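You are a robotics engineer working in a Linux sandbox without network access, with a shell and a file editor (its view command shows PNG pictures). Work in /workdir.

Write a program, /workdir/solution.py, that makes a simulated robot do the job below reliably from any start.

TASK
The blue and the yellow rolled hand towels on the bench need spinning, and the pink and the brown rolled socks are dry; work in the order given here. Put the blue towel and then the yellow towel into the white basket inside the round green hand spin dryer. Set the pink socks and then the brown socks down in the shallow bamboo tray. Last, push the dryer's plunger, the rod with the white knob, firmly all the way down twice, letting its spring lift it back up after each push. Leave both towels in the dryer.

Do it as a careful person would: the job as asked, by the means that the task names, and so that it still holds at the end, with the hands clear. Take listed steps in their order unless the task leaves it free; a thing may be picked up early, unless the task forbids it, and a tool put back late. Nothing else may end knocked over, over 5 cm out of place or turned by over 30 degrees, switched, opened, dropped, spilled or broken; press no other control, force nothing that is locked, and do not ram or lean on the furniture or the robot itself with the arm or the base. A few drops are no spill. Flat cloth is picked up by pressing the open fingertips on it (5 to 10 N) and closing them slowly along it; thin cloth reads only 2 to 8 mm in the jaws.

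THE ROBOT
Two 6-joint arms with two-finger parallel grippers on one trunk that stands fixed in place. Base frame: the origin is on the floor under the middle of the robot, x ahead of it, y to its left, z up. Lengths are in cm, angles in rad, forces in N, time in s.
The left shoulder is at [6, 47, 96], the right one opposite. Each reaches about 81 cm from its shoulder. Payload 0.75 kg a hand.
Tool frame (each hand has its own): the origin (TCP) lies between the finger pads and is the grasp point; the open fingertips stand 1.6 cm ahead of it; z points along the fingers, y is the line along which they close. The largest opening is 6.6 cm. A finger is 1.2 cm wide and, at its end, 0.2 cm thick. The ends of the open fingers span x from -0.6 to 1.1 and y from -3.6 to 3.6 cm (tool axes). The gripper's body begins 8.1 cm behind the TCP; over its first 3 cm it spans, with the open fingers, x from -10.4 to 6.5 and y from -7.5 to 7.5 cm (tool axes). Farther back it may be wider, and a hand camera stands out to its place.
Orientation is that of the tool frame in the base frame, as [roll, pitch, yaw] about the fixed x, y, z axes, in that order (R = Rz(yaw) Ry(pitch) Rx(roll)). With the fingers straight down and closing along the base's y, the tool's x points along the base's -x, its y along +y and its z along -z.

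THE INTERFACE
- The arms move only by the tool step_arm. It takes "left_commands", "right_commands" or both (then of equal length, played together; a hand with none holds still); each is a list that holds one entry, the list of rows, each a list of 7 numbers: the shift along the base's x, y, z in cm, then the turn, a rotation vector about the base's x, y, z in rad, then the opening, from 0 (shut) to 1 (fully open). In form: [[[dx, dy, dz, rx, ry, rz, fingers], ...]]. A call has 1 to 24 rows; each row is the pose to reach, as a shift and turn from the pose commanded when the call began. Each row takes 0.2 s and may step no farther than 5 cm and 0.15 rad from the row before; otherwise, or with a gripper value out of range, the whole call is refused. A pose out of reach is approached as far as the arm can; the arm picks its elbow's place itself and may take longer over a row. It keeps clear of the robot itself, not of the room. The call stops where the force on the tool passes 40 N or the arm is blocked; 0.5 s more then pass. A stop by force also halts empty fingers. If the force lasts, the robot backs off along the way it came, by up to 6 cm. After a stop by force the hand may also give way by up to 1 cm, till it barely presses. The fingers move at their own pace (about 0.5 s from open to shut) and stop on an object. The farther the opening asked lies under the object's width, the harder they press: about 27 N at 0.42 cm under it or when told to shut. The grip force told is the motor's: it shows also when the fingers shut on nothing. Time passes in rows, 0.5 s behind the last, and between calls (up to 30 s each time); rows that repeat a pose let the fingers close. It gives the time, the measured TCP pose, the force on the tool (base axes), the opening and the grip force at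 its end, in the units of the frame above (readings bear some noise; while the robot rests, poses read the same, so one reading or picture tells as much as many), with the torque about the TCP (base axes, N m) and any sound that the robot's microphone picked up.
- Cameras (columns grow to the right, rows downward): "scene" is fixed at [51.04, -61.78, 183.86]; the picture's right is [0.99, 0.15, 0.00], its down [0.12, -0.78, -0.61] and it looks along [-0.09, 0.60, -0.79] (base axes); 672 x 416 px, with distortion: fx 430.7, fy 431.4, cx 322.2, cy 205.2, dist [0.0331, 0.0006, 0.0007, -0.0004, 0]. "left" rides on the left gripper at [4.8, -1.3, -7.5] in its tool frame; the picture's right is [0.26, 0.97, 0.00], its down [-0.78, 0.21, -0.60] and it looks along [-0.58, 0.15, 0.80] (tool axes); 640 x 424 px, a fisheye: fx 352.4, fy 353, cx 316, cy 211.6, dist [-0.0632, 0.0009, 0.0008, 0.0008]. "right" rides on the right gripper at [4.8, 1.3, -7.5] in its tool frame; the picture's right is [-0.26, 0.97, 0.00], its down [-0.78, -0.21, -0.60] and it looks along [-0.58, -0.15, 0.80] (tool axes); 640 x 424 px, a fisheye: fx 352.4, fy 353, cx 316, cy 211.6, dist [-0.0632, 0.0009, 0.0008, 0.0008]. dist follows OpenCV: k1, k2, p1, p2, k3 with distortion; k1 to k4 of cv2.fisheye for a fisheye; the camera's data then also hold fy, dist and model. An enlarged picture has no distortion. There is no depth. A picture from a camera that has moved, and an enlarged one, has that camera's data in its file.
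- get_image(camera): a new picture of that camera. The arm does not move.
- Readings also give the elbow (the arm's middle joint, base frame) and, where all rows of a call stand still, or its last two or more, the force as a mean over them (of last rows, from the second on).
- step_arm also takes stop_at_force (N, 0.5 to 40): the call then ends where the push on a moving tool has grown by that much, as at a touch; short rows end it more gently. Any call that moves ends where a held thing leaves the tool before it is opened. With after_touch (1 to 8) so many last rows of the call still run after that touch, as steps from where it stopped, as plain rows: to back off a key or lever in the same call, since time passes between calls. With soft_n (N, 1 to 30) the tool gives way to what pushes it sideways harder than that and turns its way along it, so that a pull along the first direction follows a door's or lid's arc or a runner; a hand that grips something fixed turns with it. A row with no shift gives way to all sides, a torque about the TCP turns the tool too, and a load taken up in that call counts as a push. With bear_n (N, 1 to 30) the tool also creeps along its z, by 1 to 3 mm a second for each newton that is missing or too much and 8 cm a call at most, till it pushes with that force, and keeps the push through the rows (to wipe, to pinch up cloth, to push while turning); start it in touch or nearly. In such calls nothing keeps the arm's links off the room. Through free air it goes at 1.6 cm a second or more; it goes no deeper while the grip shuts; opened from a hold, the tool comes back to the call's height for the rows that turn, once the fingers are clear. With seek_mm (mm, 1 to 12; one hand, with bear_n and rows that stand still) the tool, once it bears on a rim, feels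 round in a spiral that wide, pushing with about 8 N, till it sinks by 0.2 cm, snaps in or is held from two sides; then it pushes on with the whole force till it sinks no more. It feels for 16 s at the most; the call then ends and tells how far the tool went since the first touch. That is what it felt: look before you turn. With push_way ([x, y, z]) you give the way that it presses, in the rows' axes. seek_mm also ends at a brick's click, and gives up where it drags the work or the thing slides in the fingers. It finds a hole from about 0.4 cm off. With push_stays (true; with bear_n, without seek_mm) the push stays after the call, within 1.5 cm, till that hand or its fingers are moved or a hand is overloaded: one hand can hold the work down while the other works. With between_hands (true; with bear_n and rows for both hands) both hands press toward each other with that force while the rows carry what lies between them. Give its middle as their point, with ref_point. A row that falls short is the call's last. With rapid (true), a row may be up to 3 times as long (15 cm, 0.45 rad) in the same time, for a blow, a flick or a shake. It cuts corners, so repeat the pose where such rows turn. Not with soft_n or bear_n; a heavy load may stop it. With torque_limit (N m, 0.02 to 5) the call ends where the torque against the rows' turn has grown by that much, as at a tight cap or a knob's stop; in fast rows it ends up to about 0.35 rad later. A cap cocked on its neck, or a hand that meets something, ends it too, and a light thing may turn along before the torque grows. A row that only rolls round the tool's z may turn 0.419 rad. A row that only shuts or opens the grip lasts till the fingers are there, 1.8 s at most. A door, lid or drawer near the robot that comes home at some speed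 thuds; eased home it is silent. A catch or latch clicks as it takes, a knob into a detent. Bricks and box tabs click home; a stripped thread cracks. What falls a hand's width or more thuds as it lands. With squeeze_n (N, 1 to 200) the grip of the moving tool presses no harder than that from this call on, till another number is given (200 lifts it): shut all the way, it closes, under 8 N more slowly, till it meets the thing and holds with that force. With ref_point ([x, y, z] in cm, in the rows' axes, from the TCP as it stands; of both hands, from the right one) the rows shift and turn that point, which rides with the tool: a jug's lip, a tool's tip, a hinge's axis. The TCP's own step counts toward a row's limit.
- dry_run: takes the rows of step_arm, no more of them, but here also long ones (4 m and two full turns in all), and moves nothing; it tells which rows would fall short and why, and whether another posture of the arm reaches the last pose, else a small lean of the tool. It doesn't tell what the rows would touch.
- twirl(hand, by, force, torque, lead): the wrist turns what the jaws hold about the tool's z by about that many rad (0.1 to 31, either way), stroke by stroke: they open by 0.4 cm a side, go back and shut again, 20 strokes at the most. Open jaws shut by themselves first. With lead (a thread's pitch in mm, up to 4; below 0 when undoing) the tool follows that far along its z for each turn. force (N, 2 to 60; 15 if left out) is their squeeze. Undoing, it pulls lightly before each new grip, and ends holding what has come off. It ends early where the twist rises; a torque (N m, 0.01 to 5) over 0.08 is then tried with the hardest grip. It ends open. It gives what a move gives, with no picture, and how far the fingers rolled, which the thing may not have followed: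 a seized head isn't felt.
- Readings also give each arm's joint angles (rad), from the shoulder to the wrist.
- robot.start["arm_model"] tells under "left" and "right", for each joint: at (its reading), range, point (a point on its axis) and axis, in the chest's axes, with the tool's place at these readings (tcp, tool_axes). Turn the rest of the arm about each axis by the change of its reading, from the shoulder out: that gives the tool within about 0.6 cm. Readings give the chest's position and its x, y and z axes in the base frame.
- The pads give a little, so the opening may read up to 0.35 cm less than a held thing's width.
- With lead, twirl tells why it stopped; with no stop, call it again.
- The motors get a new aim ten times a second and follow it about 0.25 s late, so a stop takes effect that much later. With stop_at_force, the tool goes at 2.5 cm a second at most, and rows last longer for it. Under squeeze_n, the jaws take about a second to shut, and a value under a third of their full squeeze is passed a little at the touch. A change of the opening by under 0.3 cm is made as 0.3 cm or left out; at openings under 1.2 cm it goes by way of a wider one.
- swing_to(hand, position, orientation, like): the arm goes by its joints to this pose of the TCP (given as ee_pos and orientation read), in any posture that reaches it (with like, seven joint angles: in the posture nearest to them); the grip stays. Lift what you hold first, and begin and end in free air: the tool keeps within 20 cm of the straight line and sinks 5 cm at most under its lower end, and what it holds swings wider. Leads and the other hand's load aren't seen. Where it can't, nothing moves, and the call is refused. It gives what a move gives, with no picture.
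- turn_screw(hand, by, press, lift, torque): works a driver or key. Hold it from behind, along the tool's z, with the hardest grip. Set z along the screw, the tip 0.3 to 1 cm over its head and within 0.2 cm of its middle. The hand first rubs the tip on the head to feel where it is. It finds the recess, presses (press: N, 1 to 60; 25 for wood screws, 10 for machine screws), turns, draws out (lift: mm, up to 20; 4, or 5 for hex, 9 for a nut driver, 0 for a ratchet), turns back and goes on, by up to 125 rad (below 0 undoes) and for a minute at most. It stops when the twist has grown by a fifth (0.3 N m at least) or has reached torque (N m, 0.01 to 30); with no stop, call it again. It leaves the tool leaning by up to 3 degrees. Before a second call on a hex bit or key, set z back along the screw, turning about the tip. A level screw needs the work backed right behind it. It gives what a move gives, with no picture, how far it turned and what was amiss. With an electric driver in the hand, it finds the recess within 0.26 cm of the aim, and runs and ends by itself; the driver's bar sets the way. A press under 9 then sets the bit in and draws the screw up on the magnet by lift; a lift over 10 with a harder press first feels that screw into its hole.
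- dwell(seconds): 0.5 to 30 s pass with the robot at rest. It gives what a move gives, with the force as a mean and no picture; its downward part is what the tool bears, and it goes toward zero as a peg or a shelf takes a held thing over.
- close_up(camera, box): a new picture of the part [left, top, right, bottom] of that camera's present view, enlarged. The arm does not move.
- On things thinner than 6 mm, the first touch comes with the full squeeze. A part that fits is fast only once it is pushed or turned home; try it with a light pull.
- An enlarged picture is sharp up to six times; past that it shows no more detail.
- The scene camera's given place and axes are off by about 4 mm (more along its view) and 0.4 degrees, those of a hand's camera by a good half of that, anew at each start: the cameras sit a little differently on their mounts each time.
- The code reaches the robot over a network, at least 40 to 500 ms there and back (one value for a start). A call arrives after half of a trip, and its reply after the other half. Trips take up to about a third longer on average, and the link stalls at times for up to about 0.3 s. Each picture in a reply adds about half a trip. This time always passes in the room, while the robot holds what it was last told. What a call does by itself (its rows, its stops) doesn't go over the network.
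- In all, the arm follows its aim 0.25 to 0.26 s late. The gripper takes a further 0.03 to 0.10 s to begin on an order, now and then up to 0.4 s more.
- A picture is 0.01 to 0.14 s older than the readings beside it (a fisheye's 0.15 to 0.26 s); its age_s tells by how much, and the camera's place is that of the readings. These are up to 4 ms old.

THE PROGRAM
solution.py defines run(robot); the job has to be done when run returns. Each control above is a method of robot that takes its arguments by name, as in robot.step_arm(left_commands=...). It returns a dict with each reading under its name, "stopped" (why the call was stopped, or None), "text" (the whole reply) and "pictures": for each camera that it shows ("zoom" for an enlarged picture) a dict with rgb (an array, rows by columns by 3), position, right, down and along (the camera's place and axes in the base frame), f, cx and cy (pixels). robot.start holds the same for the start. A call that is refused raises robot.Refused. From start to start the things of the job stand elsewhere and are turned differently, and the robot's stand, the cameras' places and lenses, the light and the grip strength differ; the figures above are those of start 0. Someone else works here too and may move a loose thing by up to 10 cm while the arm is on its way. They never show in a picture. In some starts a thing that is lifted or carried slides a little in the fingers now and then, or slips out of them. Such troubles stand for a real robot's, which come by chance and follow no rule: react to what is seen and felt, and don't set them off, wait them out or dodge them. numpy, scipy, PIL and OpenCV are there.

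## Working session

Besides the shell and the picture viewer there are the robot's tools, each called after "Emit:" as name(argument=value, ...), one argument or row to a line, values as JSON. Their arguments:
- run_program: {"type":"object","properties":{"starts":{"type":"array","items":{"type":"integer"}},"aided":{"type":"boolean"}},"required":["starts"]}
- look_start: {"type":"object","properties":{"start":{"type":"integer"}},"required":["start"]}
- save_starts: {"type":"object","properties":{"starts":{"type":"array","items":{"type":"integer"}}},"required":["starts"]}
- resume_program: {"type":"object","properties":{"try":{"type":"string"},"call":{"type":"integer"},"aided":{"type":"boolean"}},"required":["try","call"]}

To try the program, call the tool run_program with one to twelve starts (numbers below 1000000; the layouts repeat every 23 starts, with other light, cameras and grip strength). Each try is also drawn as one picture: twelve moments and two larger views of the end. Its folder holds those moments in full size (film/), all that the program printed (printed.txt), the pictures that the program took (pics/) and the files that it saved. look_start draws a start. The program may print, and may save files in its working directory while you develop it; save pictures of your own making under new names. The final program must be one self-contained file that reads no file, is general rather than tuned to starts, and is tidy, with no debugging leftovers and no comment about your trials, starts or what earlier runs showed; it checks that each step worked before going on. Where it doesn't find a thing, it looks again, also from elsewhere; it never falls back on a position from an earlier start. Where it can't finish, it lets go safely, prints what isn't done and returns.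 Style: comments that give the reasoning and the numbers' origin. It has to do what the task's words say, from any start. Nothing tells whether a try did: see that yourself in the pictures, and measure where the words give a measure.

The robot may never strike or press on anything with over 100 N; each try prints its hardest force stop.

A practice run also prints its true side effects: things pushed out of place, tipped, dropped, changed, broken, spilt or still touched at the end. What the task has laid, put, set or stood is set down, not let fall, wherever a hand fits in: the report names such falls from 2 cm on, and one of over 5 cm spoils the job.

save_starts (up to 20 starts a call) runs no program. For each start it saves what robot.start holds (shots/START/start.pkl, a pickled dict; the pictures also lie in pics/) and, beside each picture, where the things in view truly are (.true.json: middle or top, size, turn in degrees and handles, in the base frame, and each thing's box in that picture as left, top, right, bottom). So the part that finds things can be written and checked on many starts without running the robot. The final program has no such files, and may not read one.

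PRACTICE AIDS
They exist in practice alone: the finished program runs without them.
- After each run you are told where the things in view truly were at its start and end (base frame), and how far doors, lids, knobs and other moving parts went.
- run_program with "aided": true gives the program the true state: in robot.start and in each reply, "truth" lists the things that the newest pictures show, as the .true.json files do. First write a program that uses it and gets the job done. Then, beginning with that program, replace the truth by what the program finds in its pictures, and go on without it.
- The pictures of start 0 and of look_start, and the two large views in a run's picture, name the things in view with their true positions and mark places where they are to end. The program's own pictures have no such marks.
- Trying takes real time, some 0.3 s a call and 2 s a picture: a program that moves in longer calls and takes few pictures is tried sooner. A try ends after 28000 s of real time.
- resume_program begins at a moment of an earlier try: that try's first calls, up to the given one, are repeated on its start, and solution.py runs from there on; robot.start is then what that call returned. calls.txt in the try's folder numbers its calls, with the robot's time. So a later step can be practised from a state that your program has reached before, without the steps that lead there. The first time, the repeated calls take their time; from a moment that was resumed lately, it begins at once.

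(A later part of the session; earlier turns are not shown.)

```bash
cd /workdir; cat dev/src/40_plan.py dev/src/50_arm.py
```

```text
# ---------------------------------------------------------------- planning

# The room wanted from rigid things, light things and the floor (rows) for the held roll, the fingers
# and the rest of the arm (columns). The soft arm stops within 1 cm of its aim and trails by 2 cm on the way.
WORKING_ROOM = np.array([[1.2, 1.2, 3.0], [1.5, 1.0, 1.5], [-9.0, 0.5, 2.0]], np.float32)
GRASPING_ROOM = np.array([[1.2, 1.2, 3.0], [1.5, 1.0, 1.5], [-9.0, 0.4, 1.2]], np.float32)
HOVERING_ROOM = np.array([[2.5, 3.0, 3.0], [2.5, 2.5, 3.0], [3.0, 3.0, 3.0]], np.float32)
TRAVELLING_ROOM = np.array([[3.5, 4.0, 4.0], [3.0, 3.0, 3.0], [3.0, 3.0, 3.0]], np.float32)
LOOKING_ROOM = np.array([[7.0] * 3, [8.0] * 3, [15.0] * 3], np.float32)
HOPELESS = 30.0         # a plan's cost from which it is out of reach or runs into something
RELAY_COST = 4.0        # laying a roll down on the way is worth avoiding at the price of a slightly awkward grasp
PRODDING_WIDTH = 1.5    # the fingers' gap for pushing with both tips; the jaws are slow to set under 1.2 cm
RANDOM = np.random.default_rng(0)


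def minimise(cost, bounds, near=None, count=4000):
    """A random search that narrows around its best samples; `cost` takes one array for each variable.
    With `near`, an earlier plan is only adjusted."""
    low, high = np.array(bounds, float).T
    size = high - low
    if near is None:
        # A third of the samples are drawn toward the middle of the bounds, where the plain solutions lie.
        pull = np.minimum(RANDOM.uniform(0, 3, (count, 1)), 1)
        samples = (low + high) / 2 + pull * size * RANDOM.uniform(-0.5, 0.5, (count, len(low)))
    else:
        samples = np.clip(near + size * 0.04 * RANDOM.normal(size=(300, len(low))), low, high)
        samples[0] = near

    def costs_of(values):
        return cost(*values.T) + (0 if near is None else 30 * (((values - near) / size) ** 2).sum(1))

    costs = costs_of(samples)
    for spread in 0.1 * 0.68 ** np.arange(0 if near is None else 3, 9):
        best = np.argsort(costs)[:16]
        fresh = np.clip(np.repeat(samples[best], 20, 0) + size * spread * RANDOM.normal(size=(320, len(low))), low, high)
        samples, costs = np.concatenate([samples[best], fresh]), np.concatenate([costs[best], costs_of(fresh)])
    return samples[costs.argmin()], costs.min()


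def beyond(value, limit):
    return np.maximum(np.abs(value) - limit, 0)


def drawn_back(position, axes, distance):
    return position - np.asarray(distance)[..., None] * axes[..., 2], axes


class Hold(namedtuple("Hold", "offset rise pitch")):
    """How a roll sits in the fingers: the TCP's offset along its axis and rise above it, and the tool's pitch."""

    def tool_pose(self, centre, frame, lean):
        """The TCP and axes for a roll that runs along the frame's x, with the hand leaning about the roll."""
        frame = frame @ about(0, np.pi + lean)
        offset, rise = np.asarray(self.offset)[..., None], np.asarray(self.rise)[..., None]
        return centre + offset * frame[..., 0] - rise * frame[..., 2], frame @ about(1, self.pitch)

    def load(self, colour):
        """The roll in the tool frame."""
        back = about(1, -self.pitch)
        return Cylinder(back @ [-self.offset, 0, self.rise], back[:, 0], *ROLL_SIZE[colour])


def plan_view(arm, target, tub, obstacles, tried=()):
    """A pose from which the hand's camera looks steeply at a point, from none of the directions tried."""
    body = arm.body()

    def sight(azimuth, slant):
        return about(2, azimuth) @ about(1, np.pi - slant)

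    def pose(azimuth, slant, spin, distance):
        # The fingers leave the picture free around the line 0.45 rad from the tool's z.
        frame = sight(azimuth, slant)
        axes = frame @ about(2, spin) @ about(1, 0.45)
        return target - np.asarray(distance)[..., None] * frame[..., 2] - axes @ CAMERA[arm.side], axes

    def cost(azimuth, slant, spin, distance):
        position, axes = pose(azimuth, slant, spin, distance)
        rays = sight(azimuth, slant)[..., 2]
        total = body.cost_at(position, axes, obstacles, LOOKING_ROOM) + 3 * slant ** 2 + ((distance - 34) / 8) ** 2
        total += 0.3 * ((body.joints_for(position, axes)[0] - arm.joints) ** 2).sum(1)
        if tub.distance(target) > 0:
            behind_tub = tub.distance(target - rays[:, None] * np.arange(8, 40, 4)[:, None]).min(1)
            total += 0.2 * np.maximum(7 - behind_tub, 0) ** 2
        return total + sum(20 * np.maximum(0.6 - np.linalg.norm(rays - ray, axis=1), 0) for ray in tried)

    values, total = minimise(cost, [(-3.5, 3.5), (0, 1.1), (-3.5, 3.5), (26, 55)])
    return SimpleNamespace(cost=total, pose=pose(*values), ray=sight(*values[:2])[:, 2])


class Grasping:
    """Ways to grasp a lying roll that runs along the bearing `way`."""

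    def __init__(self, arm, radius, obstacles):
        self.body, self.obstacles, self.slack = Body(arm, OPENING), obstacles, OPENING / 2 - radius - 0.25

    def poses(self, centre, way, skew, lean, offset, rise, pitch):
        """The poses with the roll squeezed, with the open fingers round it, and over it.

        A leaning hand keeps its lower finger close to the roll, since the bench leaves that finger no other room.
        """
        position, axes = Hold(0, rise, pitch).tool_pose(centre + np.asarray(offset)[..., None] * heading(way),
                                                        about(2, way + skew), lean)
        aside = self.slack * np.clip((np.abs(lean) - 0.25) / 0.4, 0, 1) * np.sign(axes[..., 2, 1])
        around = position + np.asarray(aside)[..., None] * axes[..., 1], axes
        return (position, axes), around, drawn_back(*around, np.minimum(8 / np.abs(axes[..., 2, 2]), 10))

    def cost(self, centre, way, skew, lean, offset, rise, pitch):
        """Best is an upright hand, square to the roll and at its middle."""
        _, around, hover = self.poses(centre, way, skew, lean, offset, rise, pitch)
        return (self.body.cost_at(*around, self.obstacles, GRASPING_ROOM) + self.body.cost_at(*hover, self.obstacles, WORKING_ROOM)
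                + 4 * lean ** 2 + 1.5 * pitch ** 2 + 20 * skew ** 2 + 3 * (rise - 0.2) ** 2 + 0.15 * offset ** 2)


def plan_grasp(arm, roll, obstacles, way, near=None):
    """A grasp across the lying roll, with the tool's x roughly along the bearing `way`."""
    grasping, reach = Grasping(arm, roll.radius, obstacles), roll.half - 1.5
    way = bearing(roll.axis * np.sign(roll.axis @ heading(way)))
    values, total = minimise(lambda *values: grasping.cost(roll.centre, way, *values),
                             [(-0.45, 0.45), (-0.8, 0.8), (-reach, reach), (0, 1.0), (-1.3, 1.3)], near)
    shut, pose, hover = grasping.poses(roll.centre, way, *values)
    hold = Hold(*values[2:])
    clear = roll.radius / max(np.cos(hold.pitch), 0.6) + FINGERTIP + 0.8 - hold.rise
    # Fingertips that hardly get past the roll's axis squeeze it out.
    shallow = FINGERTIP - hold.rise < 0.75 or total > 8
    return SimpleNamespace(cost=total, values=values, way=way, hold=hold, shallow=shallow,
                           shut=shut, pose=pose, poised=drawn_back(*pose, clear), hover=hover)


def plan_rake(arm, roll, obstacles, near=None):
    """How nearly shut fingers can reach over a far roll, dent its top and draw it toward the arm."""
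    body = Body(arm, PRODDING_WIDTH)
    across = np.cross(roll.axis, UP)
    outward = across * np.sign(across @ (roll.centre - SHOULDER[arm.side]))

    def poses(skew, tilt, spin, offset, over, height, stroke):
        axes = about(2, bearing(-outward) + skew) @ about(0, np.pi) @ about(1, -tilt) @ about(2, spin)
        tip = roll.centre + np.stack([offset, over, height], -1) @ [roll.axis, outward, UP]
        start, end = (drawn_back(p, axes, FINGERTIP) for p in (tip, tip - np.multiply.outer(stroke, outward)))
        return drawn_back(*start, 10), (start[0] + UP * 3, axes), start, end

    def cost(skew, tilt, spin, offset, over, height, stroke):
        hover, above, start, end = poses(skew, tilt, spin, offset, over, height, stroke)
        gaps = roll.distance(body.centres(body.joints_for(*start)[0])) - body.radii
        drawn = roll.centre - np.multiply.outer(stroke, outward)
        rigid, light, _ = obstacles.gaps(roll_spheres(drawn, roll.axis, roll.radius, roll.half), roll.radius)
        return (sum(body.cost_at(*pose, obstacles, GRASPING_ROOM) for pose in (hover, above, start, end)) / 2
                + 20 * (gaps[:, body.part == 1].min(1) + 0.7) ** 2 + lack(gaps[:, body.part == 2], 1.0, 4)
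                + lack(rigid, 4.0, 1) + lack(light, 2.0, 2)
                + 2 * height + np.maximum(3 - over, 0) + 0.3 * offset ** 2 + 2 * skew ** 2 + spin ** 2 + 0.5 * (10 - stroke))

    values, total = minimise(cost, [(-1.2, 1.2), (0.2, 1.3), (-1.2, 1.2), (-3.5, 3.5), (1.0, 5.0), (0, 2.5), (3, 10)], near)
    hover, above, start, end = poses(*values)
    return SimpleNamespace(cost=total, values=values, hover=hover, above=above, start=start, end=end)


def release_width(colour):
    """Wide enough to free the roll; a wider hand has less room in the basket."""
    return min(2 * ROLL_SIZE[colour][0] + 1.0, OPENING)


class Laying:
    """Ways to lay a held roll down at (x, y) from a point of a floor.

    The pitch may differ somewhat from the hold's: the roll pivots in the soft pinch as its lower end lands.
    """

    def __init__(self, arm, colour, hold, origin, obstacles):
        self.body, self.hold, self.obstacles = Body(arm, release_width(colour)), hold, obstacles
        self.radius, self.half = ROLL_SIZE[colour]
        self.origin = origin + UP * self.radius

    def centre(self, x, y):
        return self.origin + np.stack([x, y, 0 * x], -1)

    def poses(self, x, y, yaw, lean, pitch):
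        position, axes = self.hold._replace(pitch=pitch).tool_pose(self.centre(x, y) + UP * 0.3, about(2, yaw), lean)
        return (position, axes), (position + UP * 4, axes)

    def cost(self, x, y, yaw, lean, pitch):
        down, above = self.poses(x, y, yaw, lean, pitch)
        rigid, light, _ = self.obstacles.gaps(roll_spheres(self.centre(x, y), heading(yaw), self.radius, self.half),
                                              self.radius)
        pivoting = pitch - self.hold.pitch
        return (self.body.cost_at(*down, self.obstacles, WORKING_ROOM) + 30 * self.body.joints_for(*above)[1]
                + lack(rigid, 1.2, 1) + lack(light, 1.5, 2) + 2 * lean ** 2 + 5 * pivoting ** 2 + 30 * beyond(pivoting, 0.45))

    def best(self, cost, reach, further_bounds, near, count):
        """The plan of least `cost`, which takes the five variables above and further ones."""
        values, total = minimise(cost, [(-reach, reach), (-reach, reach), (-3.5, 3.5), (-0.6, 0.6), (-1.0, 1.0),
                                        *further_bounds], near, count)
        down, above = self.poses(*values[:5])
        return SimpleNamespace(cost=total, values=values, pose=down, above=above,
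                               roll=Cylinder(self.centre(*values[:2]), heading(values[2]), self.radius, self.half))


def plan_release(arm, colour, hold, site, obstacles, near=None):
    """Where and how to lay a held roll down within a site; the first of a pair leaves a place beside it."""
    laying = Laying(arm, colour, hold, site.middle, obstacles)

    def cost(x, y, yaw, lean, pitch, next_lean):
        total = laying.cost(x, y, yaw, lean, pitch)
        if site.empty:
            across = y * np.cos(yaw) - x * np.sin(yaw)
            beside = laying.cost(x + 2 * across * np.sin(yaw), y - 2 * across * np.cos(yaw), yaw, next_lean, pitch)
            total = (total + beside) / 2 + 4 * np.maximum(laying.radius + 1.1 - np.abs(across), 0) ** 2
        return total + 0.02 * (x ** 2 + y ** 2)

    return laying.best(cost, site.reach, [(-0.6, 0.6)], near, 4000)


def plan_relay(giver, taker, colour, hold, site, obstacles, near=None):
    """Where on the bench one hand can lay a held roll down so that the `taker` gets a good grasp on it."""
    laying = Laying(giver, colour, hold, site.middle, obstacles)
    grasping = Grasping(taker, laying.radius, obstacles)

    def cost(x, y, yaw, lean, pitch, flip, taker_lean, offset, taker_pitch):
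        centre = laying.centre(x, y)
        total = (laying.cost(x, y, yaw, lean, pitch)
                 + grasping.cost(centre, yaw + np.pi * (flip > 0), 0, taker_lean, offset, 0.2, taker_pitch))
        # The roll may land a little off, and a steeply pitched hand has little room in the basket.
        light = obstacles.gaps(roll_spheres(centre, heading(yaw), laying.radius, laying.half), laying.radius)[1]
        return total + lack(light, 3.0, 0.5) + 6 * beyond(taker_pitch, 0.5) ** 2

    return laying.best(cost, site.reach, [(-1, 1), (-0.6, 0.6), (-3, 3), (-1.0, 1.0)], near, 12000)


def plan_entry(arm, release, height, obstacles):
    """A pose at about this height over the place of release, turned as little from it as the reach allows."""
    body = arm.body()

    def pose(x, y, z, rx, ry):
        return (np.stack([x, y, z], -1) + [*release.pose[0][:2], height],
                about(0, rx) @ about(1, ry) @ release.pose[1])

    def cost(x, y, z, rx, ry):
        return (body.cost_at(*pose(x, y, z, rx, ry), obstacles, HOVERING_ROOM)
                + 0.05 * (x ** 2 + y ** 2) + 0.2 * z ** 2 + 5 * (rx ** 2 + ry ** 2))

    return pose(*minimise(cost, [(-8, 8), (-8, 8), (-2, 5), (-0.9, 0.9), (-0.9, 0.9)], count=1000)[0])


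def plan_push(arm, knob_top, obstacles):
    """The tool's axes for pushing the knob down with both fingertips, which have to be level for that."""
    body = Body(arm, PRODDING_WIDTH)

    def axes_for(yaw, pitch):
        return about(2, yaw) @ about(0, np.pi) @ about(1, pitch)

    def cost(yaw, pitch):
        axes = axes_for(yaw, pitch)
        total = sum(body.cost_at(*drawn_back(knob_top + UP * height, axes, FINGERTIP), obstacles, WORKING_ROOM)
                    for height in (5, -PLUNGER_TRAVEL))
        joints = body.joints_for(*drawn_back(knob_top, axes, FINGERTIP))[0]
        return total + 6 * pitch ** 2 + 0.1 * ((joints - arm.joints) ** 2).sum(1)

    values, total = minimise(cost, [(-3.5, 3.5), (-0.9, 0.9)], count=1000)
    return SimpleNamespace(cost=total, axes=axes_for(*values))


def plan_route(body, start, goal, obstacles):
    """Joint angles along a short curve that keeps clear of things, and the deepest overlap on it.

    The curve is the straight one in the joints, bent at its first and its last third.
    """
    def curve(bends, count):
        t = np.linspace(0, 1, count)[:, None]
        return np.clip(start + (goal - start) * t + 6.75 * t * (1 - t) * (
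            bends[..., None, :6] * (1 - t) + bends[..., None, 6:] * t),
            np.minimum(JOINT_LOW, start), np.maximum(JOINT_HIGH, start))

    def cost(*bends, count=16):
        joints = curve(np.stack(bends, -1), count)
        lengths = (np.linalg.norm(np.diff(forward(body.side, joints)[0], axis=1), axis=-1)
                   + 5 * np.linalg.norm(np.diff(joints, axis=1), axis=-1))
        crowding = body.crowding(joints, obstacles, TRAVELLING_ROOM)
        return (lengths * (0.25 + (crowding[:, 1:] + crowding[:, :-1]) / 2)).sum(1) + 3 * np.square(bends).sum(0)

    bends = np.zeros(12)
    if body.crowding(curve(bends, 30), obstacles, TRAVELLING_ROOM).max() > 0.3:
        limits = np.array([0.3, 0.5, 0.6, 0.4, 0.6, 0.4] * 2)
        # The search samples each curve coarsely, so its result has to hold up on finer samples.
        options = np.linspace(0, 1, 5)[:, None] * minimise(cost, np.stack([-limits, limits], 1), count=1000)[0]
        bends = options[cost(*options.T, count=60).argmin()]
    joints = curve(bends, 60)
    gaps = np.min(obstacles.gaps(body.centres(joints), body.radii), axis=(0, 2))
    return joints, max(min(gaps[0], gaps[-1], 0) - gaps.min(), 0)


# ---------------------------------------------------------------- moving

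class Setback(Exception):
    """A step didn't work out; the job looks again and tries anew."""


class Link:
    """The robot and its latest readings."""

    def __init__(self, robot):
        self.robot, self.readings = robot, robot.start

    def call(self, control, **arguments):
        try:
            reply = getattr(self.robot, control)(**arguments)
        except self.robot.Refused as refusal:
            raise Setback(f"{control} was refused: {refusal}") from None
        if "left_width" in reply:
            self.readings = reply
        return reply


# By how much each joint stays behind its command in the way that it moves; fitted to readings in free air.
FRICTION_LAG = np.array([0.0033, 0.018, 0.0075, 0.005, 0.0055, 0.003])
SQUEEZE = 18.0          # holds a roll of 40 g many times over, and leaves it round enough to lie as it is laid


def sag(side, joints):
    """What the command needs on top of the joint angles to carry the arm's weight; from the same fit."""
    reach = np.linalg.norm((forward(side, joints)[2] - SHOULDER[side])[:2])
    return np.array([0, -0.0005 * reach, -0.0056, 0, 0, 0])


class Arm:
    """One arm. Poses are true ones: `shift` and `twist`, found with its camera, lead there from the readings."""

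    def __init__(self, link, side):
        self.link, self.side = link, side
        self.shift, self.twist = np.zeros(3), np.eye(3)
        self.home = self.joints
        self.aim = self.home + sag(side, self.home)
        self.way = np.zeros(6)                  # for each joint, -1 to 1: the way that it last moved
        self.opening = self.width
        self.colour = self.hold = None          # the roll in the fingers
        self.corrections = []                   # joints, shift and twist from earlier looks
        # The straighter the elbow, the larger a force the joints' friction reads as: 30 N at this angle.
        self.easy_bend = 0.92

    @property
    def joints(self):
        # The third reading belongs to no joint, and the left arm counts its rolling joints the other way.
        mirror = -1 if self.side == "left" else 1
        return np.delete(self.link.readings[f"{self.side}_joint angles"], 2) * [mirror, 1, 1, mirror, 1, mirror]

    @property
    def width(self):
        return self.link.readings[f"{self.side}_width"]

    @property
    def pose(self):
        position, axes, _, _ = forward(self.side, self.joints)
        return position + self.shift, self.twist @ axes

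    @property
    def at_home(self):
        return np.abs(self.joints - self.home).max() < 0.1

    def body(self):
        return Body(self, self.width, self.hold.load(self.colour) if self.colour else None)

    def recall_correction(self):
        """The readings' error depends on the posture, so the looks from like postures tell most about it."""
        joints, shifts, twists = zip(*self.corrections)
        weights = (0.2 + ((np.array(joints) - self.joints)[:, :5] ** 2).sum(1)) ** -2
        self.shift = np.average(shifts, 0, weights) * [1, 1, 0.5]       # a picture tells heights least well
        self.twist = Rotation.from_matrix(twists).mean(weights).as_matrix()

    def send(self, aims, **options):
        """Command these joint angles, one in each row."""
        for rows in np.array_split(aims, -(-len(aims) // 23)):
            start, start_axes, _, _ = forward(self.side, self.aim)
            positions, axes, _, _ = forward(self.side, rows)
            commands = np.column_stack([positions - start, turn_between(start_axes, axes),
                                        np.full(len(rows), min(self.opening / OPENING, 1.0))])
            stopped = self.link.call("step_arm", **{f"{self.side}_commands": [commands.tolist()]}, **options)["stopped"]
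            self.aim = self.joints if stopped else rows[-1]
            if stopped:
                if self.joints[2] < self.easy_bend:
                    self.easy_bend = min(self.easy_bend + 0.1, 1.2)
                raise Setback(stopped)

    def follow(self, path, pace):
        """Go along finely spaced joint angles at `pace` cm a row, aiming ahead by what the soft joints lag."""
        unexplained = self.aim - self.joints - sag(self.side, self.joints) - FRICTION_LAG * self.way
        aims = [self.aim]
        for before, joints in zip(path, path[1:]):
            self.way = np.clip(self.way + (joints - before) / 0.003, -1, 1)
            # What the lag had beyond its model is taken to hold nearby only.
            fading = np.exp(-((joints - path[0]) ** 2).sum())
            aims.append(joints + sag(self.side, joints) + FRICTION_LAG * self.way + fading * unexplained)
        aims = np.clip(aims, JOINT_LOW - 0.1, JOINT_HIGH + [0.1, 0.05, 0.1, 0.1, 0.07, 0.1])
        positions, axes, _, _ = forward(self.side, aims)
        rows = np.append(0, np.cumsum(np.maximum(np.linalg.norm(np.diff(positions, axis=0), axis=1) / pace,
                                                 np.linalg.norm(turn_between(axes[:-1], axes[1:]), axis=1) / 0.13)))
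        marks = np.linspace(0, rows[-1], int(rows[-1]) + 2)[1:]
        self.send(np.column_stack([np.interp(marks, rows, angles) for angles in aims.T]))

    def travel(self, goal, obstacles, pace=3.5):
        """Go to these joint angles round what is in the way."""
        path, overlap = plan_route(self.body(), self.joints, goal, obstacles)
        if overlap > 0.8:
            raise Setback(f"the {self.side} arm has no free way")
        self.follow(path, pace)

    def joints_at(self, pose):
        joints, excess = self.body().joints_for(*pose)
        if excess.max() > 2:
            raise Setback(f"the {self.side} arm can't reach there")
        return np.clip(joints, JOINT_LOW, JOINT_HIGH)

    def travel_to(self, pose, obstacles, pace=3.5):
        self.travel(self.joints_at(pose), obstacles, pace)

    def move_to(self, pose, pace=1.5):
        """Go straight to a pose nearby."""
        (start, start_axes), (position, axes) = self.pose, pose
        t = np.linspace(0, 1, 12)[:, None]
        path = self.joints_at((start + t * (position - start), turn(t * turn_between(start_axes, axes)) @ start_axes))
        path[0] = self.joints
        self.follow(path, pace)

    def settle_at(self, pose, within):
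        """Go straight there, and make up for what the joints' friction has left."""
        for _ in range(3):
            self.move_to(pose, 1.2)
            if np.linalg.norm(self.pose[0] - pose[0]) < within:
                return True
        return False

    def press_down(self, distance, pace):
        """Lower the command evenly, whatever the hand meets."""
        position, axes, _, _ = forward(self.side, self.aim)
        drops = np.linspace(0, distance, int(np.ceil(distance / pace)) + 1)[1:, None]
        self.send(inverse(self.side, position - UP * drops, axes)[0])

    def set_fingers(self, opening):
        self.opening = opening
        self.send(self.aim[None], squeeze_n=SQUEEZE)
```

```bash
cd /workdir; cat dev/src/20_find.py dev/src/30_model.py; cat dev/tail.py
```

```text
# ---------------------------------------------------------------- finding things

# The part of the bench that the arms can reach: least and greatest x and y.
WORK_AREA = np.array([[18.0, -65.0], [80.0, 60.0]])
HIDERS = ("black", "green", *ROLL_SIZE)       # the colours of what may hide the bench: arms, tub and rolls


def in_work_area(point):
    return bool(((point[:2] > WORK_AREA[0]) & (point[:2] < WORK_AREA[1])).all())


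def soften(residuals, scale):
    """Cauchy's loss in the form of a residual: what lies far beyond `scale` hardly pulls any more."""
    return scale * np.sign(residuals) * np.sqrt(np.log1p((residuals / scale) ** 2))


def robust_fit(residuals, guess, scales):
    """Least squares that trusts far-off points less from one scale to the next; gives the values and the cost."""
    for scale in scales:
        result = least_squares(residuals, guess, args=(scale,), max_nfev=25)
        guess = result.x
    return guess, result.cost


def hiders_of(colour):
    """What may stand in front of a thing and cut its outline short."""
    return ["black"] if colour == "green" else [other for other in HIDERS if other != colour]


def outline_shares(picture, body, mask):
    """Of the body's outline: the share that shows the mask, and the share that shows bare bench.
    Third, the share of the mask that spills over the outline; fourth, the share of wood in a band around it."""
    toward = unit(body.centre - picture.origin)
    first = unit(np.cross(toward, [0.1, 0.7, 0.7]))
    grid = np.linspace(-1.4, 1.4, 44) * np.hypot(body.radius, body.half)
    points = (body.centre + grid[:, None, None] * first + grid[:, None] * np.cross(toward, first)).reshape(-1, 3)
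    gaps = body.ray_gap(picture.origin, unit(points - picture.origin))
    inside, around = points[gaps < -0.25], points[(gaps > 1) & (gaps < 3)]
    if not len(inside):
        return 0.0, 1.0, 1.0, 0.0
    pixels = np.argwhere(mask)[:, ::-1]
    spill = body.ray_gap(picture.origin, picture.rays(pixels[::len(pixels) // 300 + 1])) > 0.5
    wood = picture.masks["wood"]
    shown = picture.sample(~picture.any_of(HIDERS), around)
    return (picture.sample(mask, inside).mean(), picture.sample(wood, inside).mean(), spill.mean(),
            (picture.sample(wood, around).sum() + 1) / (shown.sum() + 1))


def tub_outline(picture, tub, within):
    inside = picture.project(tub.centre + UP * tub.half / 2)
    rays = picture.outline(picture.masks["green"], hiders_of("green"), inside, 500)
    return rays[np.abs(tub.ray_gap(picture.origin, rays)) < within]


def find_tub(picture):
    """The upright cylinder whose outline best fits a green patch, and the share of that outline that is met."""
    best, best_share = None, 0.25
    for mask, middle in picture.blobs("green", 500)[:4]:
        for height in (TUB_TOP, (TUB_TOP + BENCH_Z) / 2):
            tub = standing_tub(picture.on_level(middle, height))
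            for within, scales in ((12, (4, 1.5)), (3, (1, 0.3))):
                rays = tub_outline(picture, tub, within)
                if len(rays) < 30 or not in_work_area(tub.centre):
                    break
                tub = standing_tub(robust_fit(lambda p, s: soften(standing_tub(p).ray_gap(picture.origin, rays), s),
                                              tub.centre[:2], scales)[0])
            else:
                # The share is counted in sectors around the line of sight.
                met = picture.project(picture.origin + tub_outline(picture, tub, 0.5)) - picture.project(tub.centre)
                share = len(np.unique(np.floor(bearing(met) / np.pi * 18))) / 36
                seen, bare, _, _ = outline_shares(picture, tub, picture.masks["green"])
                if share > best_share and seen > 0.15 and bare < 0.1:
                    best, best_share = tub, share
    return best, best_share


def knob_agreement(picture, tops):
    """For each place of the knob's top, 0 to 1: is there an even white disc with an edge all round?"""
    image = cv2.GaussianBlur(picture.rgb.astype(np.float32), (0, 0), 1.0)
    spokes = heading(np.arange(32) * np.pi / 16)
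    # Seen aslant, the far half of the outline is the knob's upper edge and the near half its lower one.
    sight = unit(tops - picture.origin)
    rim = KNOB_RADIUS * spokes + 0.7 * np.clip(4 * sight @ spokes.T, -1, 1)[..., None] * UP
    middles = tops[:, None] - UP * KNOB_THICKNESS / 2

    def colours(scale):
        return np.stack([picture.sample(image[..., c], middles + scale * rim) for c in range(3)], -1)

    white = picture.sample(picture.masks["white"], middles + 0.75 * rim)
    shown = picture.sample(~picture.masks["black"], middles + 1.2 * rim)
    edge = np.minimum(np.abs(colours(0.85) - colours(1.15)).max(-1) / 30, 1)
    uneven = np.median(np.abs(colours(0.3) - colours(0.55)).max(-1), axis=1)
    return (white * shown * edge).sum(1) / np.maximum(shown.sum(1), 20) / (1 + (uneven / 12) ** 2)


def peak(places, scores, band=0.1):
    """The middle of the plateau at the top of the scores."""
    return np.average(places, axis=0, weights=np.maximum(scores - scores.max() + band, 0))


def plunger_agreement(picture, tub, angles):
    """For each bearing from the tub's axis: how well knob and housing are seen there."""
    feet = np.append(tub.centre[:2], 0) + PLUNGER_OFFSET * heading(angles)
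    block = np.array([[a, b, z] for a in (-3, 0, 3) for b in (-3, 0, 3) for z in (86, 90, 94, HOUSING_TOP - 1)])
    points = (feet[:, None] + block @ np.swapaxes(about(2, angles), 1, 2)).reshape(-1, 3)
    votes = picture.sample(picture.masks["green"].astype(float) - picture.masks["wood"], points)
    votes[tub.ray_gap(picture.origin, unit(points - picture.origin)) < 0.5] = 0
    return knob_agreement(picture, feet + UP * KNOB_TOP) + votes.reshape(len(angles), -1).mean(1)


def floor_under(picture, pixel, tub):
    """The floor that a roll at this pixel lies on: the basket's if it shows through the tub's mouth."""
    at_rim = picture.on_level(pixel, TUB_TOP)
    inside = picture.origin[2] > TUB_TOP and np.linalg.norm((at_rim - tub.centre)[:2]) < TUB_RADIUS
    return BASKET_FLOOR if inside else BENCH_Z


class Sighting:
    """A roll in one picture: where it lies, the rays through its outline, and the share of it in view."""

    def __init__(self, roll, rays, share):
        self.roll, self.rays, self.share = roll, rays, share
        self.clear = share > 0.6        # with less in view, its place along its axis is unsure


def find_roll(picture, colour, tub, expected=None):
    """The lying roll whose outline best fits a patch of this colour, or None."""
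    best, best_score = None, 0.08
    for mask, middle in picture.blobs(colour, 60):
        floor = floor_under(picture, middle, tub)
        guess = picture.on_level(middle, floor + ROLL_SIZE[colour][0])
        # A roll shows 55 square cm at most; the rest allows for a nearer end and for the lens.
        area = mask.sum() * np.linalg.norm(guess - picture.origin) ** 2 / picture.focal.prod()
        starts = [(*guess[:2], angle) for angle in np.arange(4) * np.pi / 4 if in_work_area(guess) and 5 < area < 110]
        # Seen from close by and end on, it looks larger still, so the expected place is tried regardless.
        if expected is not None and (starts or expected.ray_gap(picture.origin, picture.rays([middle]))[0] < 0):
            starts.insert(0, (*expected.centre[:2], bearing(expected.axis)))
        rays = picture.outline(mask, hiders_of(colour), middle) if starts else []
        if len(rays) < 15:
            continue
        for start in starts:
            # The faint pull toward the start only settles what hidden ends leave open.
            p, cost = robust_fit(lambda p, s: np.append(
                soften(lying_roll(colour, p, p[2], floor).ray_gap(picture.origin, rays), s), 0.03 * (p - start)[:2]),
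                start, (1.0, 0.2))
            roll = lying_roll(colour, p, p[2], floor)
            seen, bare, spill, wood_around = outline_shares(picture, roll, mask)
            score = seen - 1.5 * bare - 2 * spill - 3 * cost / len(rays)
            # Cloths and boxes at the back have like colours, but don't lie on bare wood.
            if floor == BENCH_Z:
                score -= 4 * max(0.3 - wood_around, 0)
            if score > best_score + 0.02:
                best, best_score = Sighting(roll, rays, seen), score
    return best


def outline_residuals(body, origin, rays, scale):
    """An outline's misfit in standard deviations: a colour edge is good to about 1.5 pixels,
    and its points err alike, so together they count as twelve."""
    sigma = 0.04 + 0.004 * np.linalg.norm(body.centre - origin)
    return soften(body.ray_gap(origin, rays) / sigma, scale) * np.sqrt(12 / max(len(rays), 40))


def register(picture, pivot, tub, rolls, sightings, doubt):
    """How a hand's camera has to be moved and turned about `pivot` for its picture to fit the known things.

    `doubt` holds the six standard deviations of that. The sighted rolls are fitted along with it
    and returned; one that is far from its known place counts as moved and stops serving as a mark.
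    """
    names = list(sightings)
    tub_rays = tub_outline(picture, tub, 1.0 + 40 * doubt[3:].max())

    def placed(p):
        return {name: sightings[name].roll.moved(sightings[name].roll.centre + [x, y, 0],
                                                 about(2, angle) @ sightings[name].roll.axis)
                for name, (x, y, angle) in zip(names, p[6:].reshape(-1, 3))}

    def residuals(p, scale):
        rotation = turn(p[3:6])
        origin = pivot + p[:3] + rotation @ (picture.origin - pivot)
        parts = [p[:6] / doubt, 0.02 * p[6:]]
        if len(tub_rays) > 20:
            parts.append(outline_residuals(tub, origin, tub_rays @ rotation.T, scale))
        for name, roll in placed(p).items():
            parts.append(outline_residuals(roll, origin, sightings[name].rays @ rotation.T, scale))
            if name in rolls:
                parts.append(soften((roll.centre - rolls[name].centre)[:2] / 0.5, scale))
                parts.append(soften(np.cross(roll.axis, rolls[name].axis)[2:] / 0.05, scale))
        return np.concatenate(parts)

    p, _ = robust_fit(residuals, np.zeros(6 + 3 * len(names)), (10, 3, 1))
    return p[:3], p[3:6], placed(p)


def find_tray(picture, middle, span):
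    """The tray's x, y and angle within a square of the bench, and the evidence for it (8 at most).

    The tray has the bench's colour, but its rim is a thin bright line between shaded walls. The picture
    is laid flat at the rim's height and a rectangle slid over it. Each half of each side speaks for it
    if its line stands out more than the bench's grain, against it if less, and not at all if hidden.
    """
    step, grain = 0.2, 0.075
    line = np.arange(-span, span + step / 2, step)
    pixels = picture.project(np.stack(np.meshgrid(line + middle[0], line + middle[1], TRAY_TOP), -1)[:, :, 0])
    grey, wood, clear = (
        cv2.remap(image.astype(np.float32), pixels.astype(np.float32), None, cv2.INTER_LINEAR)
        for image in (np.log(picture.rgb.mean(2) + 10), picture.masks["wood"], ~picture.any_of(HIDERS)))
    clear = cv2.erode(np.floor(clear + 0.01), np.ones((7, 7), np.uint8))
    half = np.round((TRAY_HALF - 0.2) / step).astype(int)

    def best_at(angle):
        warp = cv2.getRotationMatrix2D(((len(line) - 1) / 2,) * 2, np.degrees(angle), 1)
        image, floor, shown = (cv2.warpAffine(flat, warp, flat.shape) for flat in (grey, wood, clear))
        score = 0
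        for axis in (0, 1):
            length = half[axis] - 4             # leaves out the rounded corner
            along = (1, length) if axis else (length, 1)
            ridge = np.clip(image - (np.roll(image, 2, axis) + np.roll(image, -2, axis)) / 2, -0.4, 0.4)
            share = cv2.blur(shown, along)
            contrast = cv2.blur(ridge * shown, along) / np.maximum(share, 0.05)
            # A hand's picture may put a side 0.4 cm off.
            contrast = cv2.dilate(contrast, np.ones((1, 5) if axis else (5, 1), np.uint8))
            evidence = share * np.log(np.clip(contrast / grain, 0.2, np.e))
            score += sum(np.roll(evidence, (side * half[1 - axis], end * length // 2), (axis, 1 - axis))
                         for side in (1, -1) for end in (1, -1))
        score[cv2.blur(floor, tuple(2 * half)) < 0.3] = 0
        score[:half[1]] = score[-half[1]:] = score[:, :half[0]] = score[:, -half[0]:] = 0
        row, column = np.unravel_index(cv2.GaussianBlur(score, (0, 0), 1.5).argmax(), score.shape)
        return score[row, column], angle, middle[:2] + about(2, angle)[:2, :2] @ [line[column], line[row]]

    rough = max((best_at(angle) for angle in np.radians(np.arange(0, 180, 3.0))), key=lambda fit: fit[0])[1]
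    scores, angles, places = zip(*(best_at(rough + angle) for angle in np.radians(np.arange(-4, 4.1))))
    return np.append(places[np.argmax(scores)], peak(np.array(angles), np.array(scores), 0.3)), max(scores)

# ---------------------------------------------------------------- the arms' geometry

SIDES = ("left", "right")
OPENING, FINGERTIP = 6.6, 1.6
CAMERA = {"left": np.array([4.8, -1.3, -7.5]), "right": np.array([4.8, 1.3, -7.5])}      # in the tool frame
# Link lengths and joint ranges as robot.start["arm_model"] gives them. The upper arm is cranked
# by CRANK, so the elbow is straight at that angle; it is kept 0.22 rad short of straight.
SHOULDER = {"left": np.array([6.0, 47.0, 96.0]), "right": np.array([6.0, -47.0, 96.0])}
UPPER_ARM, FOREARM, WRIST_TO_TCP, CRANK = 30.59, 30.0, 19.97, 0.196
JOINT_LOW = np.array([-2.0, -1.2, CRANK + 0.22, -2.6, 0.25, -2.95])     # joint 5: clear of the wrist's singularity
JOINT_HIGH = np.array([2.0, 1.17, 2.6, 2.6, 2.12, 2.95])


def forward(side, joints):
    """The TCP, the tool's axes, the wrist and the elbow, for an array of joint angles."""
    q = np.moveaxis(np.asarray(joints, float), -1, 0)
    waist = about(2, q[0])
    elbow = SHOULDER[side] + UPPER_ARM * (waist @ about(1, q[1] + CRANK))[..., 2]
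    forearm = waist @ about(1, q[1] + q[2]) @ about(2, q[3])
    wrist = elbow + FOREARM * forearm[..., 2]
    axes = forearm @ about(1, q[4]) @ about(2, q[5])
    return wrist + WRIST_TO_TCP * axes[..., 2], axes, wrist, elbow


def inverse(side, position, axes):
    """Joint angles with the elbow up, and by how much (cm, or tenths of a rad) the pose is beyond the arm."""
    wrist = position - WRIST_TO_TCP * axes[..., 2] - SHOULDER[side]
    span = np.linalg.norm(wrist, axis=-1)
    bend = np.arccos(np.clip((span ** 2 - UPPER_ARM ** 2 - FOREARM ** 2) / (2 * UPPER_ARM * FOREARM), -1, 1))
    waist = bearing(wrist)
    shoulder = (np.arccos(wrist[..., 2] / span) - CRANK
                - np.arctan2(FOREARM * np.sin(bend), UPPER_ARM + FOREARM * np.cos(bend)))
    rest = np.swapaxes(about(2, waist) @ about(1, shoulder + bend + CRANK), -1, -2) @ axes
    joints = np.stack([waist, shoulder, bend + CRANK, np.arctan2(rest[..., 1, 2], rest[..., 0, 2]),
                       np.arccos(np.clip(rest[..., 2, 2], -1, 1)),
                       np.arctan2(rest[..., 2, 1], -rest[..., 2, 0])], -1)
    beyond = np.abs(joints - np.clip(joints, JOINT_LOW, JOINT_HIGH)).sum(-1)
    return joints, 10 * beyond + np.maximum(span - UPPER_ARM - FOREARM, 0)


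def finger_spheres(width):
    """Spheres (x, y, z, radius in the tool frame) that cover both fingers, measured from their outline."""
    one = np.array([[0.25, 0.1, 1.15, 0.5], [0.2, 0.3, 0.0, 0.8], [0.1, 0.5, -1.4, 1.1],
                    [-0.8, 0.8, -3.2, 1.1], [0.8, 0.8, -3.2, 1.1], [-1.6, 1.0, -5.3, 1.3], [1.6, 1.0, -5.3, 1.3]])
    one[:, 1] += width / 2
    return np.concatenate([one, one * [1, -1, 1, 1]])


def palm_spheres(side):
    """The same for the rail, the motors, the camera block (at -x) and the fisheye (at +x)."""
    rail = [[0, y, -8.2, 2.0] for y in (-6.0, -3.5, 3.5, 6.0)]
    return np.array(rail + [[0, 0, -9.8, 3.4], [0, 0, -12.5, 3.6], [0, 0, -15.5, 4.0],
                            [-4.8, 0, -12.0, 1.8], [-8.6, -0.9, -11.6, 2.5], [-8.6, 0.9, -11.6, 2.5],
                            [5.3, 1.4 if side == "right" else -1.4, -8.2, 1.4]])


class Body:
    """One arm as spheres: the roll that it holds (given in the tool frame), fingers, palm and links."""

    FOREARM_RADII = np.array([3.6, 3.5, 3.6, 4.0, 3.8, 3.2, 3.0, 3.0, 3.4, 4.0])    # from the wrist back

    def __init__(self, arm, width, load=None):
        self.side, self.shift, self.twist, self.easy_bend = arm.side, arm.shift, arm.twist, arm.easy_bend
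        held = np.zeros((0, 4)) if load is None else np.insert(
            roll_spheres(load.centre, load.axis, load.radius, load.half), 3, load.radius, axis=1)
        hand = np.concatenate([held, finger_spheres(width), palm_spheres(arm.side)])
        self.local = hand[:, :3]
        self.radii = np.concatenate([hand[:, 3], self.FOREARM_RADII, [3.5, 3.5]]).astype(np.float32)
        # 0 for the roll, 1 for the fingers, 2 for the rest.
        self.part = np.searchsorted([len(held), len(held) + 14], np.arange(len(self.radii)), "right")

    def joints_for(self, position, axes):
        return inverse(self.side, position - self.shift, self.twist.T @ axes)

    def centres(self, joints):
        tcp, axes, _, elbow = forward(self.side, joints)
        tcp, axes, elbow = (tcp + self.shift)[..., None, :], self.twist @ axes, (elbow + self.shift)[..., None, :]
        wrist = tcp - WRIST_TO_TCP * axes[..., None, :, 2]
        return np.concatenate([
            tcp + self.local @ np.swapaxes(axes, -1, -2),
            wrist + (elbow - wrist) * np.linspace(0, 1, len(self.FOREARM_RADII))[:, None],
            elbow + (SHOULDER[self.side] - elbow) * np.array([[0.2], [0.4]])], -2).astype(np.float32)

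    def crowding(self, joints, obstacles, room):
        """A cost for having less than the wanted `room`, and for folding the arm onto itself."""
        centres = self.centres(joints)
        # The camera block stands 8.4 cm ahead of the wrist and 8.6 cm beside the tool's axis.
        bend, roll = joints[..., 4], joints[..., 5]
        block_to_forearm = np.sqrt(np.maximum(
            8.4 ** 2 + 8.6 ** 2 - np.maximum(-8.4 * np.cos(bend) - 8.6 * np.sin(bend) * np.cos(roll), 0) ** 2, 0))
        hand_to_waist = np.linalg.norm((centres[..., :len(self.local), :] - SHOULDER[self.side])[..., :2], axis=-1)
        return (sum(lack(gaps, wanted[self.part], weight)
                    for gaps, wanted, weight in zip(obstacles.gaps(centres, self.radii), room, (1, 2, 4)))
                + 3 * np.maximum(7.5 - block_to_forearm, 0) ** 2 + np.maximum(16 - hand_to_waist.min(-1), 0) ** 2)

    def cost_at(self, position, axes, obstacles, room):
        joints, excess = self.joints_for(position, axes)
        straightness = np.maximum(self.easy_bend - joints[..., 2], 0)
        return 30 * excess + 10 * straightness ** 2 + self.crowding(joints, obstacles, room)


def roll_spheres(centre, axis, radius, half):
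    """The centres of five spheres of the roll's own radius."""
    return centre[..., None, :] + axis[..., None, :] * (half - radius / 2) * np.linspace(-1, 1, 5)[:, None]


def sphere_distance(points, centres, radii):
    """Each point's distance from the nearest of these spheres."""
    squares = ((points ** 2).sum(-1)[..., None] + (centres ** 2).sum(-1)[..., None, :]
               - 2 * points @ np.swapaxes(centres, -1, -2))
    return (np.sqrt(np.maximum(squares, 0)) - radii).min(-1)


def lack(gaps, wanted, weight):
    """The cost of the worst gap: mild for a tight one, steep for an overlap."""
    return weight * np.maximum(wanted - gaps, 0).max(-1) ** 2 + 15 * np.maximum(np.minimum(wanted, 0) - gaps, 0).max(-1)


class Obstacles:
    """What an arm has to keep clear of, as distances from its spheres."""

    def __init__(self, tub, plunger_bearing, tray, rolls, other_arm=None, knob=True):
        self.tub, self.tray, self.rolls, self.other_arm, self.knob = tub[:2], tray, rolls, other_arm, knob
        self.outward = heading(plunger_bearing)[:2]
        # The appliances stand behind the things of the job, so nothing reaches far past these.
        self.back = max([tub[0] + TUB_RADIUS, tray[0] + TRAY_HALF[1]] + [r.centre[0] for r in rolls]) + 12

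    def gaps(self, points, radii):
        """Each sphere's distance from the rigid things, from the light ones, and from the floor under it."""
        x, y, z = points[..., 0] - self.tub[0], points[..., 1] - self.tub[1], points[..., 2]
        r = np.hypot(x, y)
        taper = (BASKET_RADIUS - BASKET_FLOOR_RADIUS) / (BASKET_TOP - BASKET_FLOOR)
        inner = BASKET_FLOOR_RADIUS + taper * (np.minimum(z, BASKET_TOP) - BASKET_FLOOR) - 0.2
        rigid = np.minimum(corner_distance(np.maximum(inner - r, r - TUB_RADIUS), z - BASKET_TOP),
                           corner_distance(np.abs(r - TUB_RADIUS + 0.3) - 0.3, z - TUB_TOP))
        along, across = x * self.outward[0] + y * self.outward[1], y * self.outward[0] - x * self.outward[1]
        from_rod = np.hypot(along - PLUNGER_OFFSET, across)
        rigid = np.minimum(rigid, corner_distance(from_rod - 1.3 * HOUSING_HALF, z - HOUSING_TOP))
        if self.knob:
            rigid = np.minimum(rigid, corner_distance(from_rod - KNOB_RADIUS, z - KNOB_TOP))
        # The drain spout stands 4.4 cm out of the tub's foot, opposite the plunger.
        spout = corner_distance(np.hypot(along + 15, across) - 2.3, z - BENCH_Z - 4)
        rigid = np.minimum(rigid, self.back - points[..., 0])
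        if self.other_arm is not None:
            rigid = np.minimum(rigid, sphere_distance(points, *self.other_arm))
        in_tray = np.abs((points[..., :2] - self.tray[:2]) @ about(2, self.tray[2])[:2, :2]) - TRAY_HALF
        from_edge = corner_distance(in_tray[..., 0], in_tray[..., 1])
        light = np.minimum(spout, corner_distance(np.abs(from_edge + 0.3) - 0.3, z - TRAY_TOP))
        for roll in self.rolls:
            light = np.minimum(light, roll.distance(points))
        floor = np.where(r < TUB_RADIUS, BASKET_FLOOR, np.where(from_edge < 0, TRAY_FLOOR, BENCH_Z))
        return rigid - radii, light - radii, z - floor - radii



# ---- DEV RECORDER
import pickle as _pk, time as _tm, traceback as _tb
_LOG=[]; _J=[None]
def _save(kind,x):
    with open('rec2.pkl','ab') as f: _pk.dump((kind,x),f)
_call=Link.call
def _rec(self,control,**a):
    r=_call(self,control,**a); j=_J[0]
    e=dict(control=control,args=a if control!='step_arm' else {k:(len(v[0]) if 'commands' in k else v) for k,v in a.items()},n=len(_LOG)+1,
           stack=[f.name for f in _tb.extract_stack()[:-1] if f.name not in('send','follow','persist','work','run','<module>','_run','call')][-5:],
           readings={k:v for k,v in self.readings.items() if k not in('pictures','text','truth','arm_model')},truth=r.get('truth'),stopped=r['stopped'])
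    if 'pictures' in r and r['pictures']:
        k,p=next(iter(r['pictures'].items())); p=dict(p); p['png']=cv2.imencode('.png',p.pop('rgb'))[1]; e['pic']=p
    if j: e['state']=dict(arms=[dict(shift=x.shift,twist=x.twist,aim=x.aim,colour=x.colour,hold=x.hold and tuple(x.hold),pose=x.pose) for x in j.arms],
        rolls={c:(x.centre,x.axis) for c,x in j.bench.rolls.items()},unsure=set(j.bench.unsure),tub=j.bench.tub and j.bench.tub.centre,tray=j.bench.tray,plunger=j.bench.plunger_bearing)
    _LOG.append(e); _save('L',e); return r
Link.call=_rec
_init=Job.__init__
def _i(self,robot): _init(self,robot); _J[0]=self
Job.__init__=_i
_NOTES=[]
def _note(name,f):
    def g(*a,**k):
        r=f(*a,**k); _NOTES.append((len(_LOG),name,{k:v for k,v in vars(r).items() if k not in('roll','hold')}|({'hold':tuple(r.hold)} if hasattr(r,'hold') else {}))); _save('N',_NOTES[-1]); return r
    return g
plan_rake,plan_grasp,plan_release,plan_relay,plan_push,plan_view=[_note(f.__name__,f) for f in (plan_rake,plan_grasp,plan_release,plan_relay,plan_push,plan_view)]
_print=print
def print(*a): _print(f'[{len(_LOG)}]',*[str(x)[:170] for x in a],flush=True)
_run=run
def run(robot):
    _save('T',robot.start.get('truth')); _run(robot)
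```

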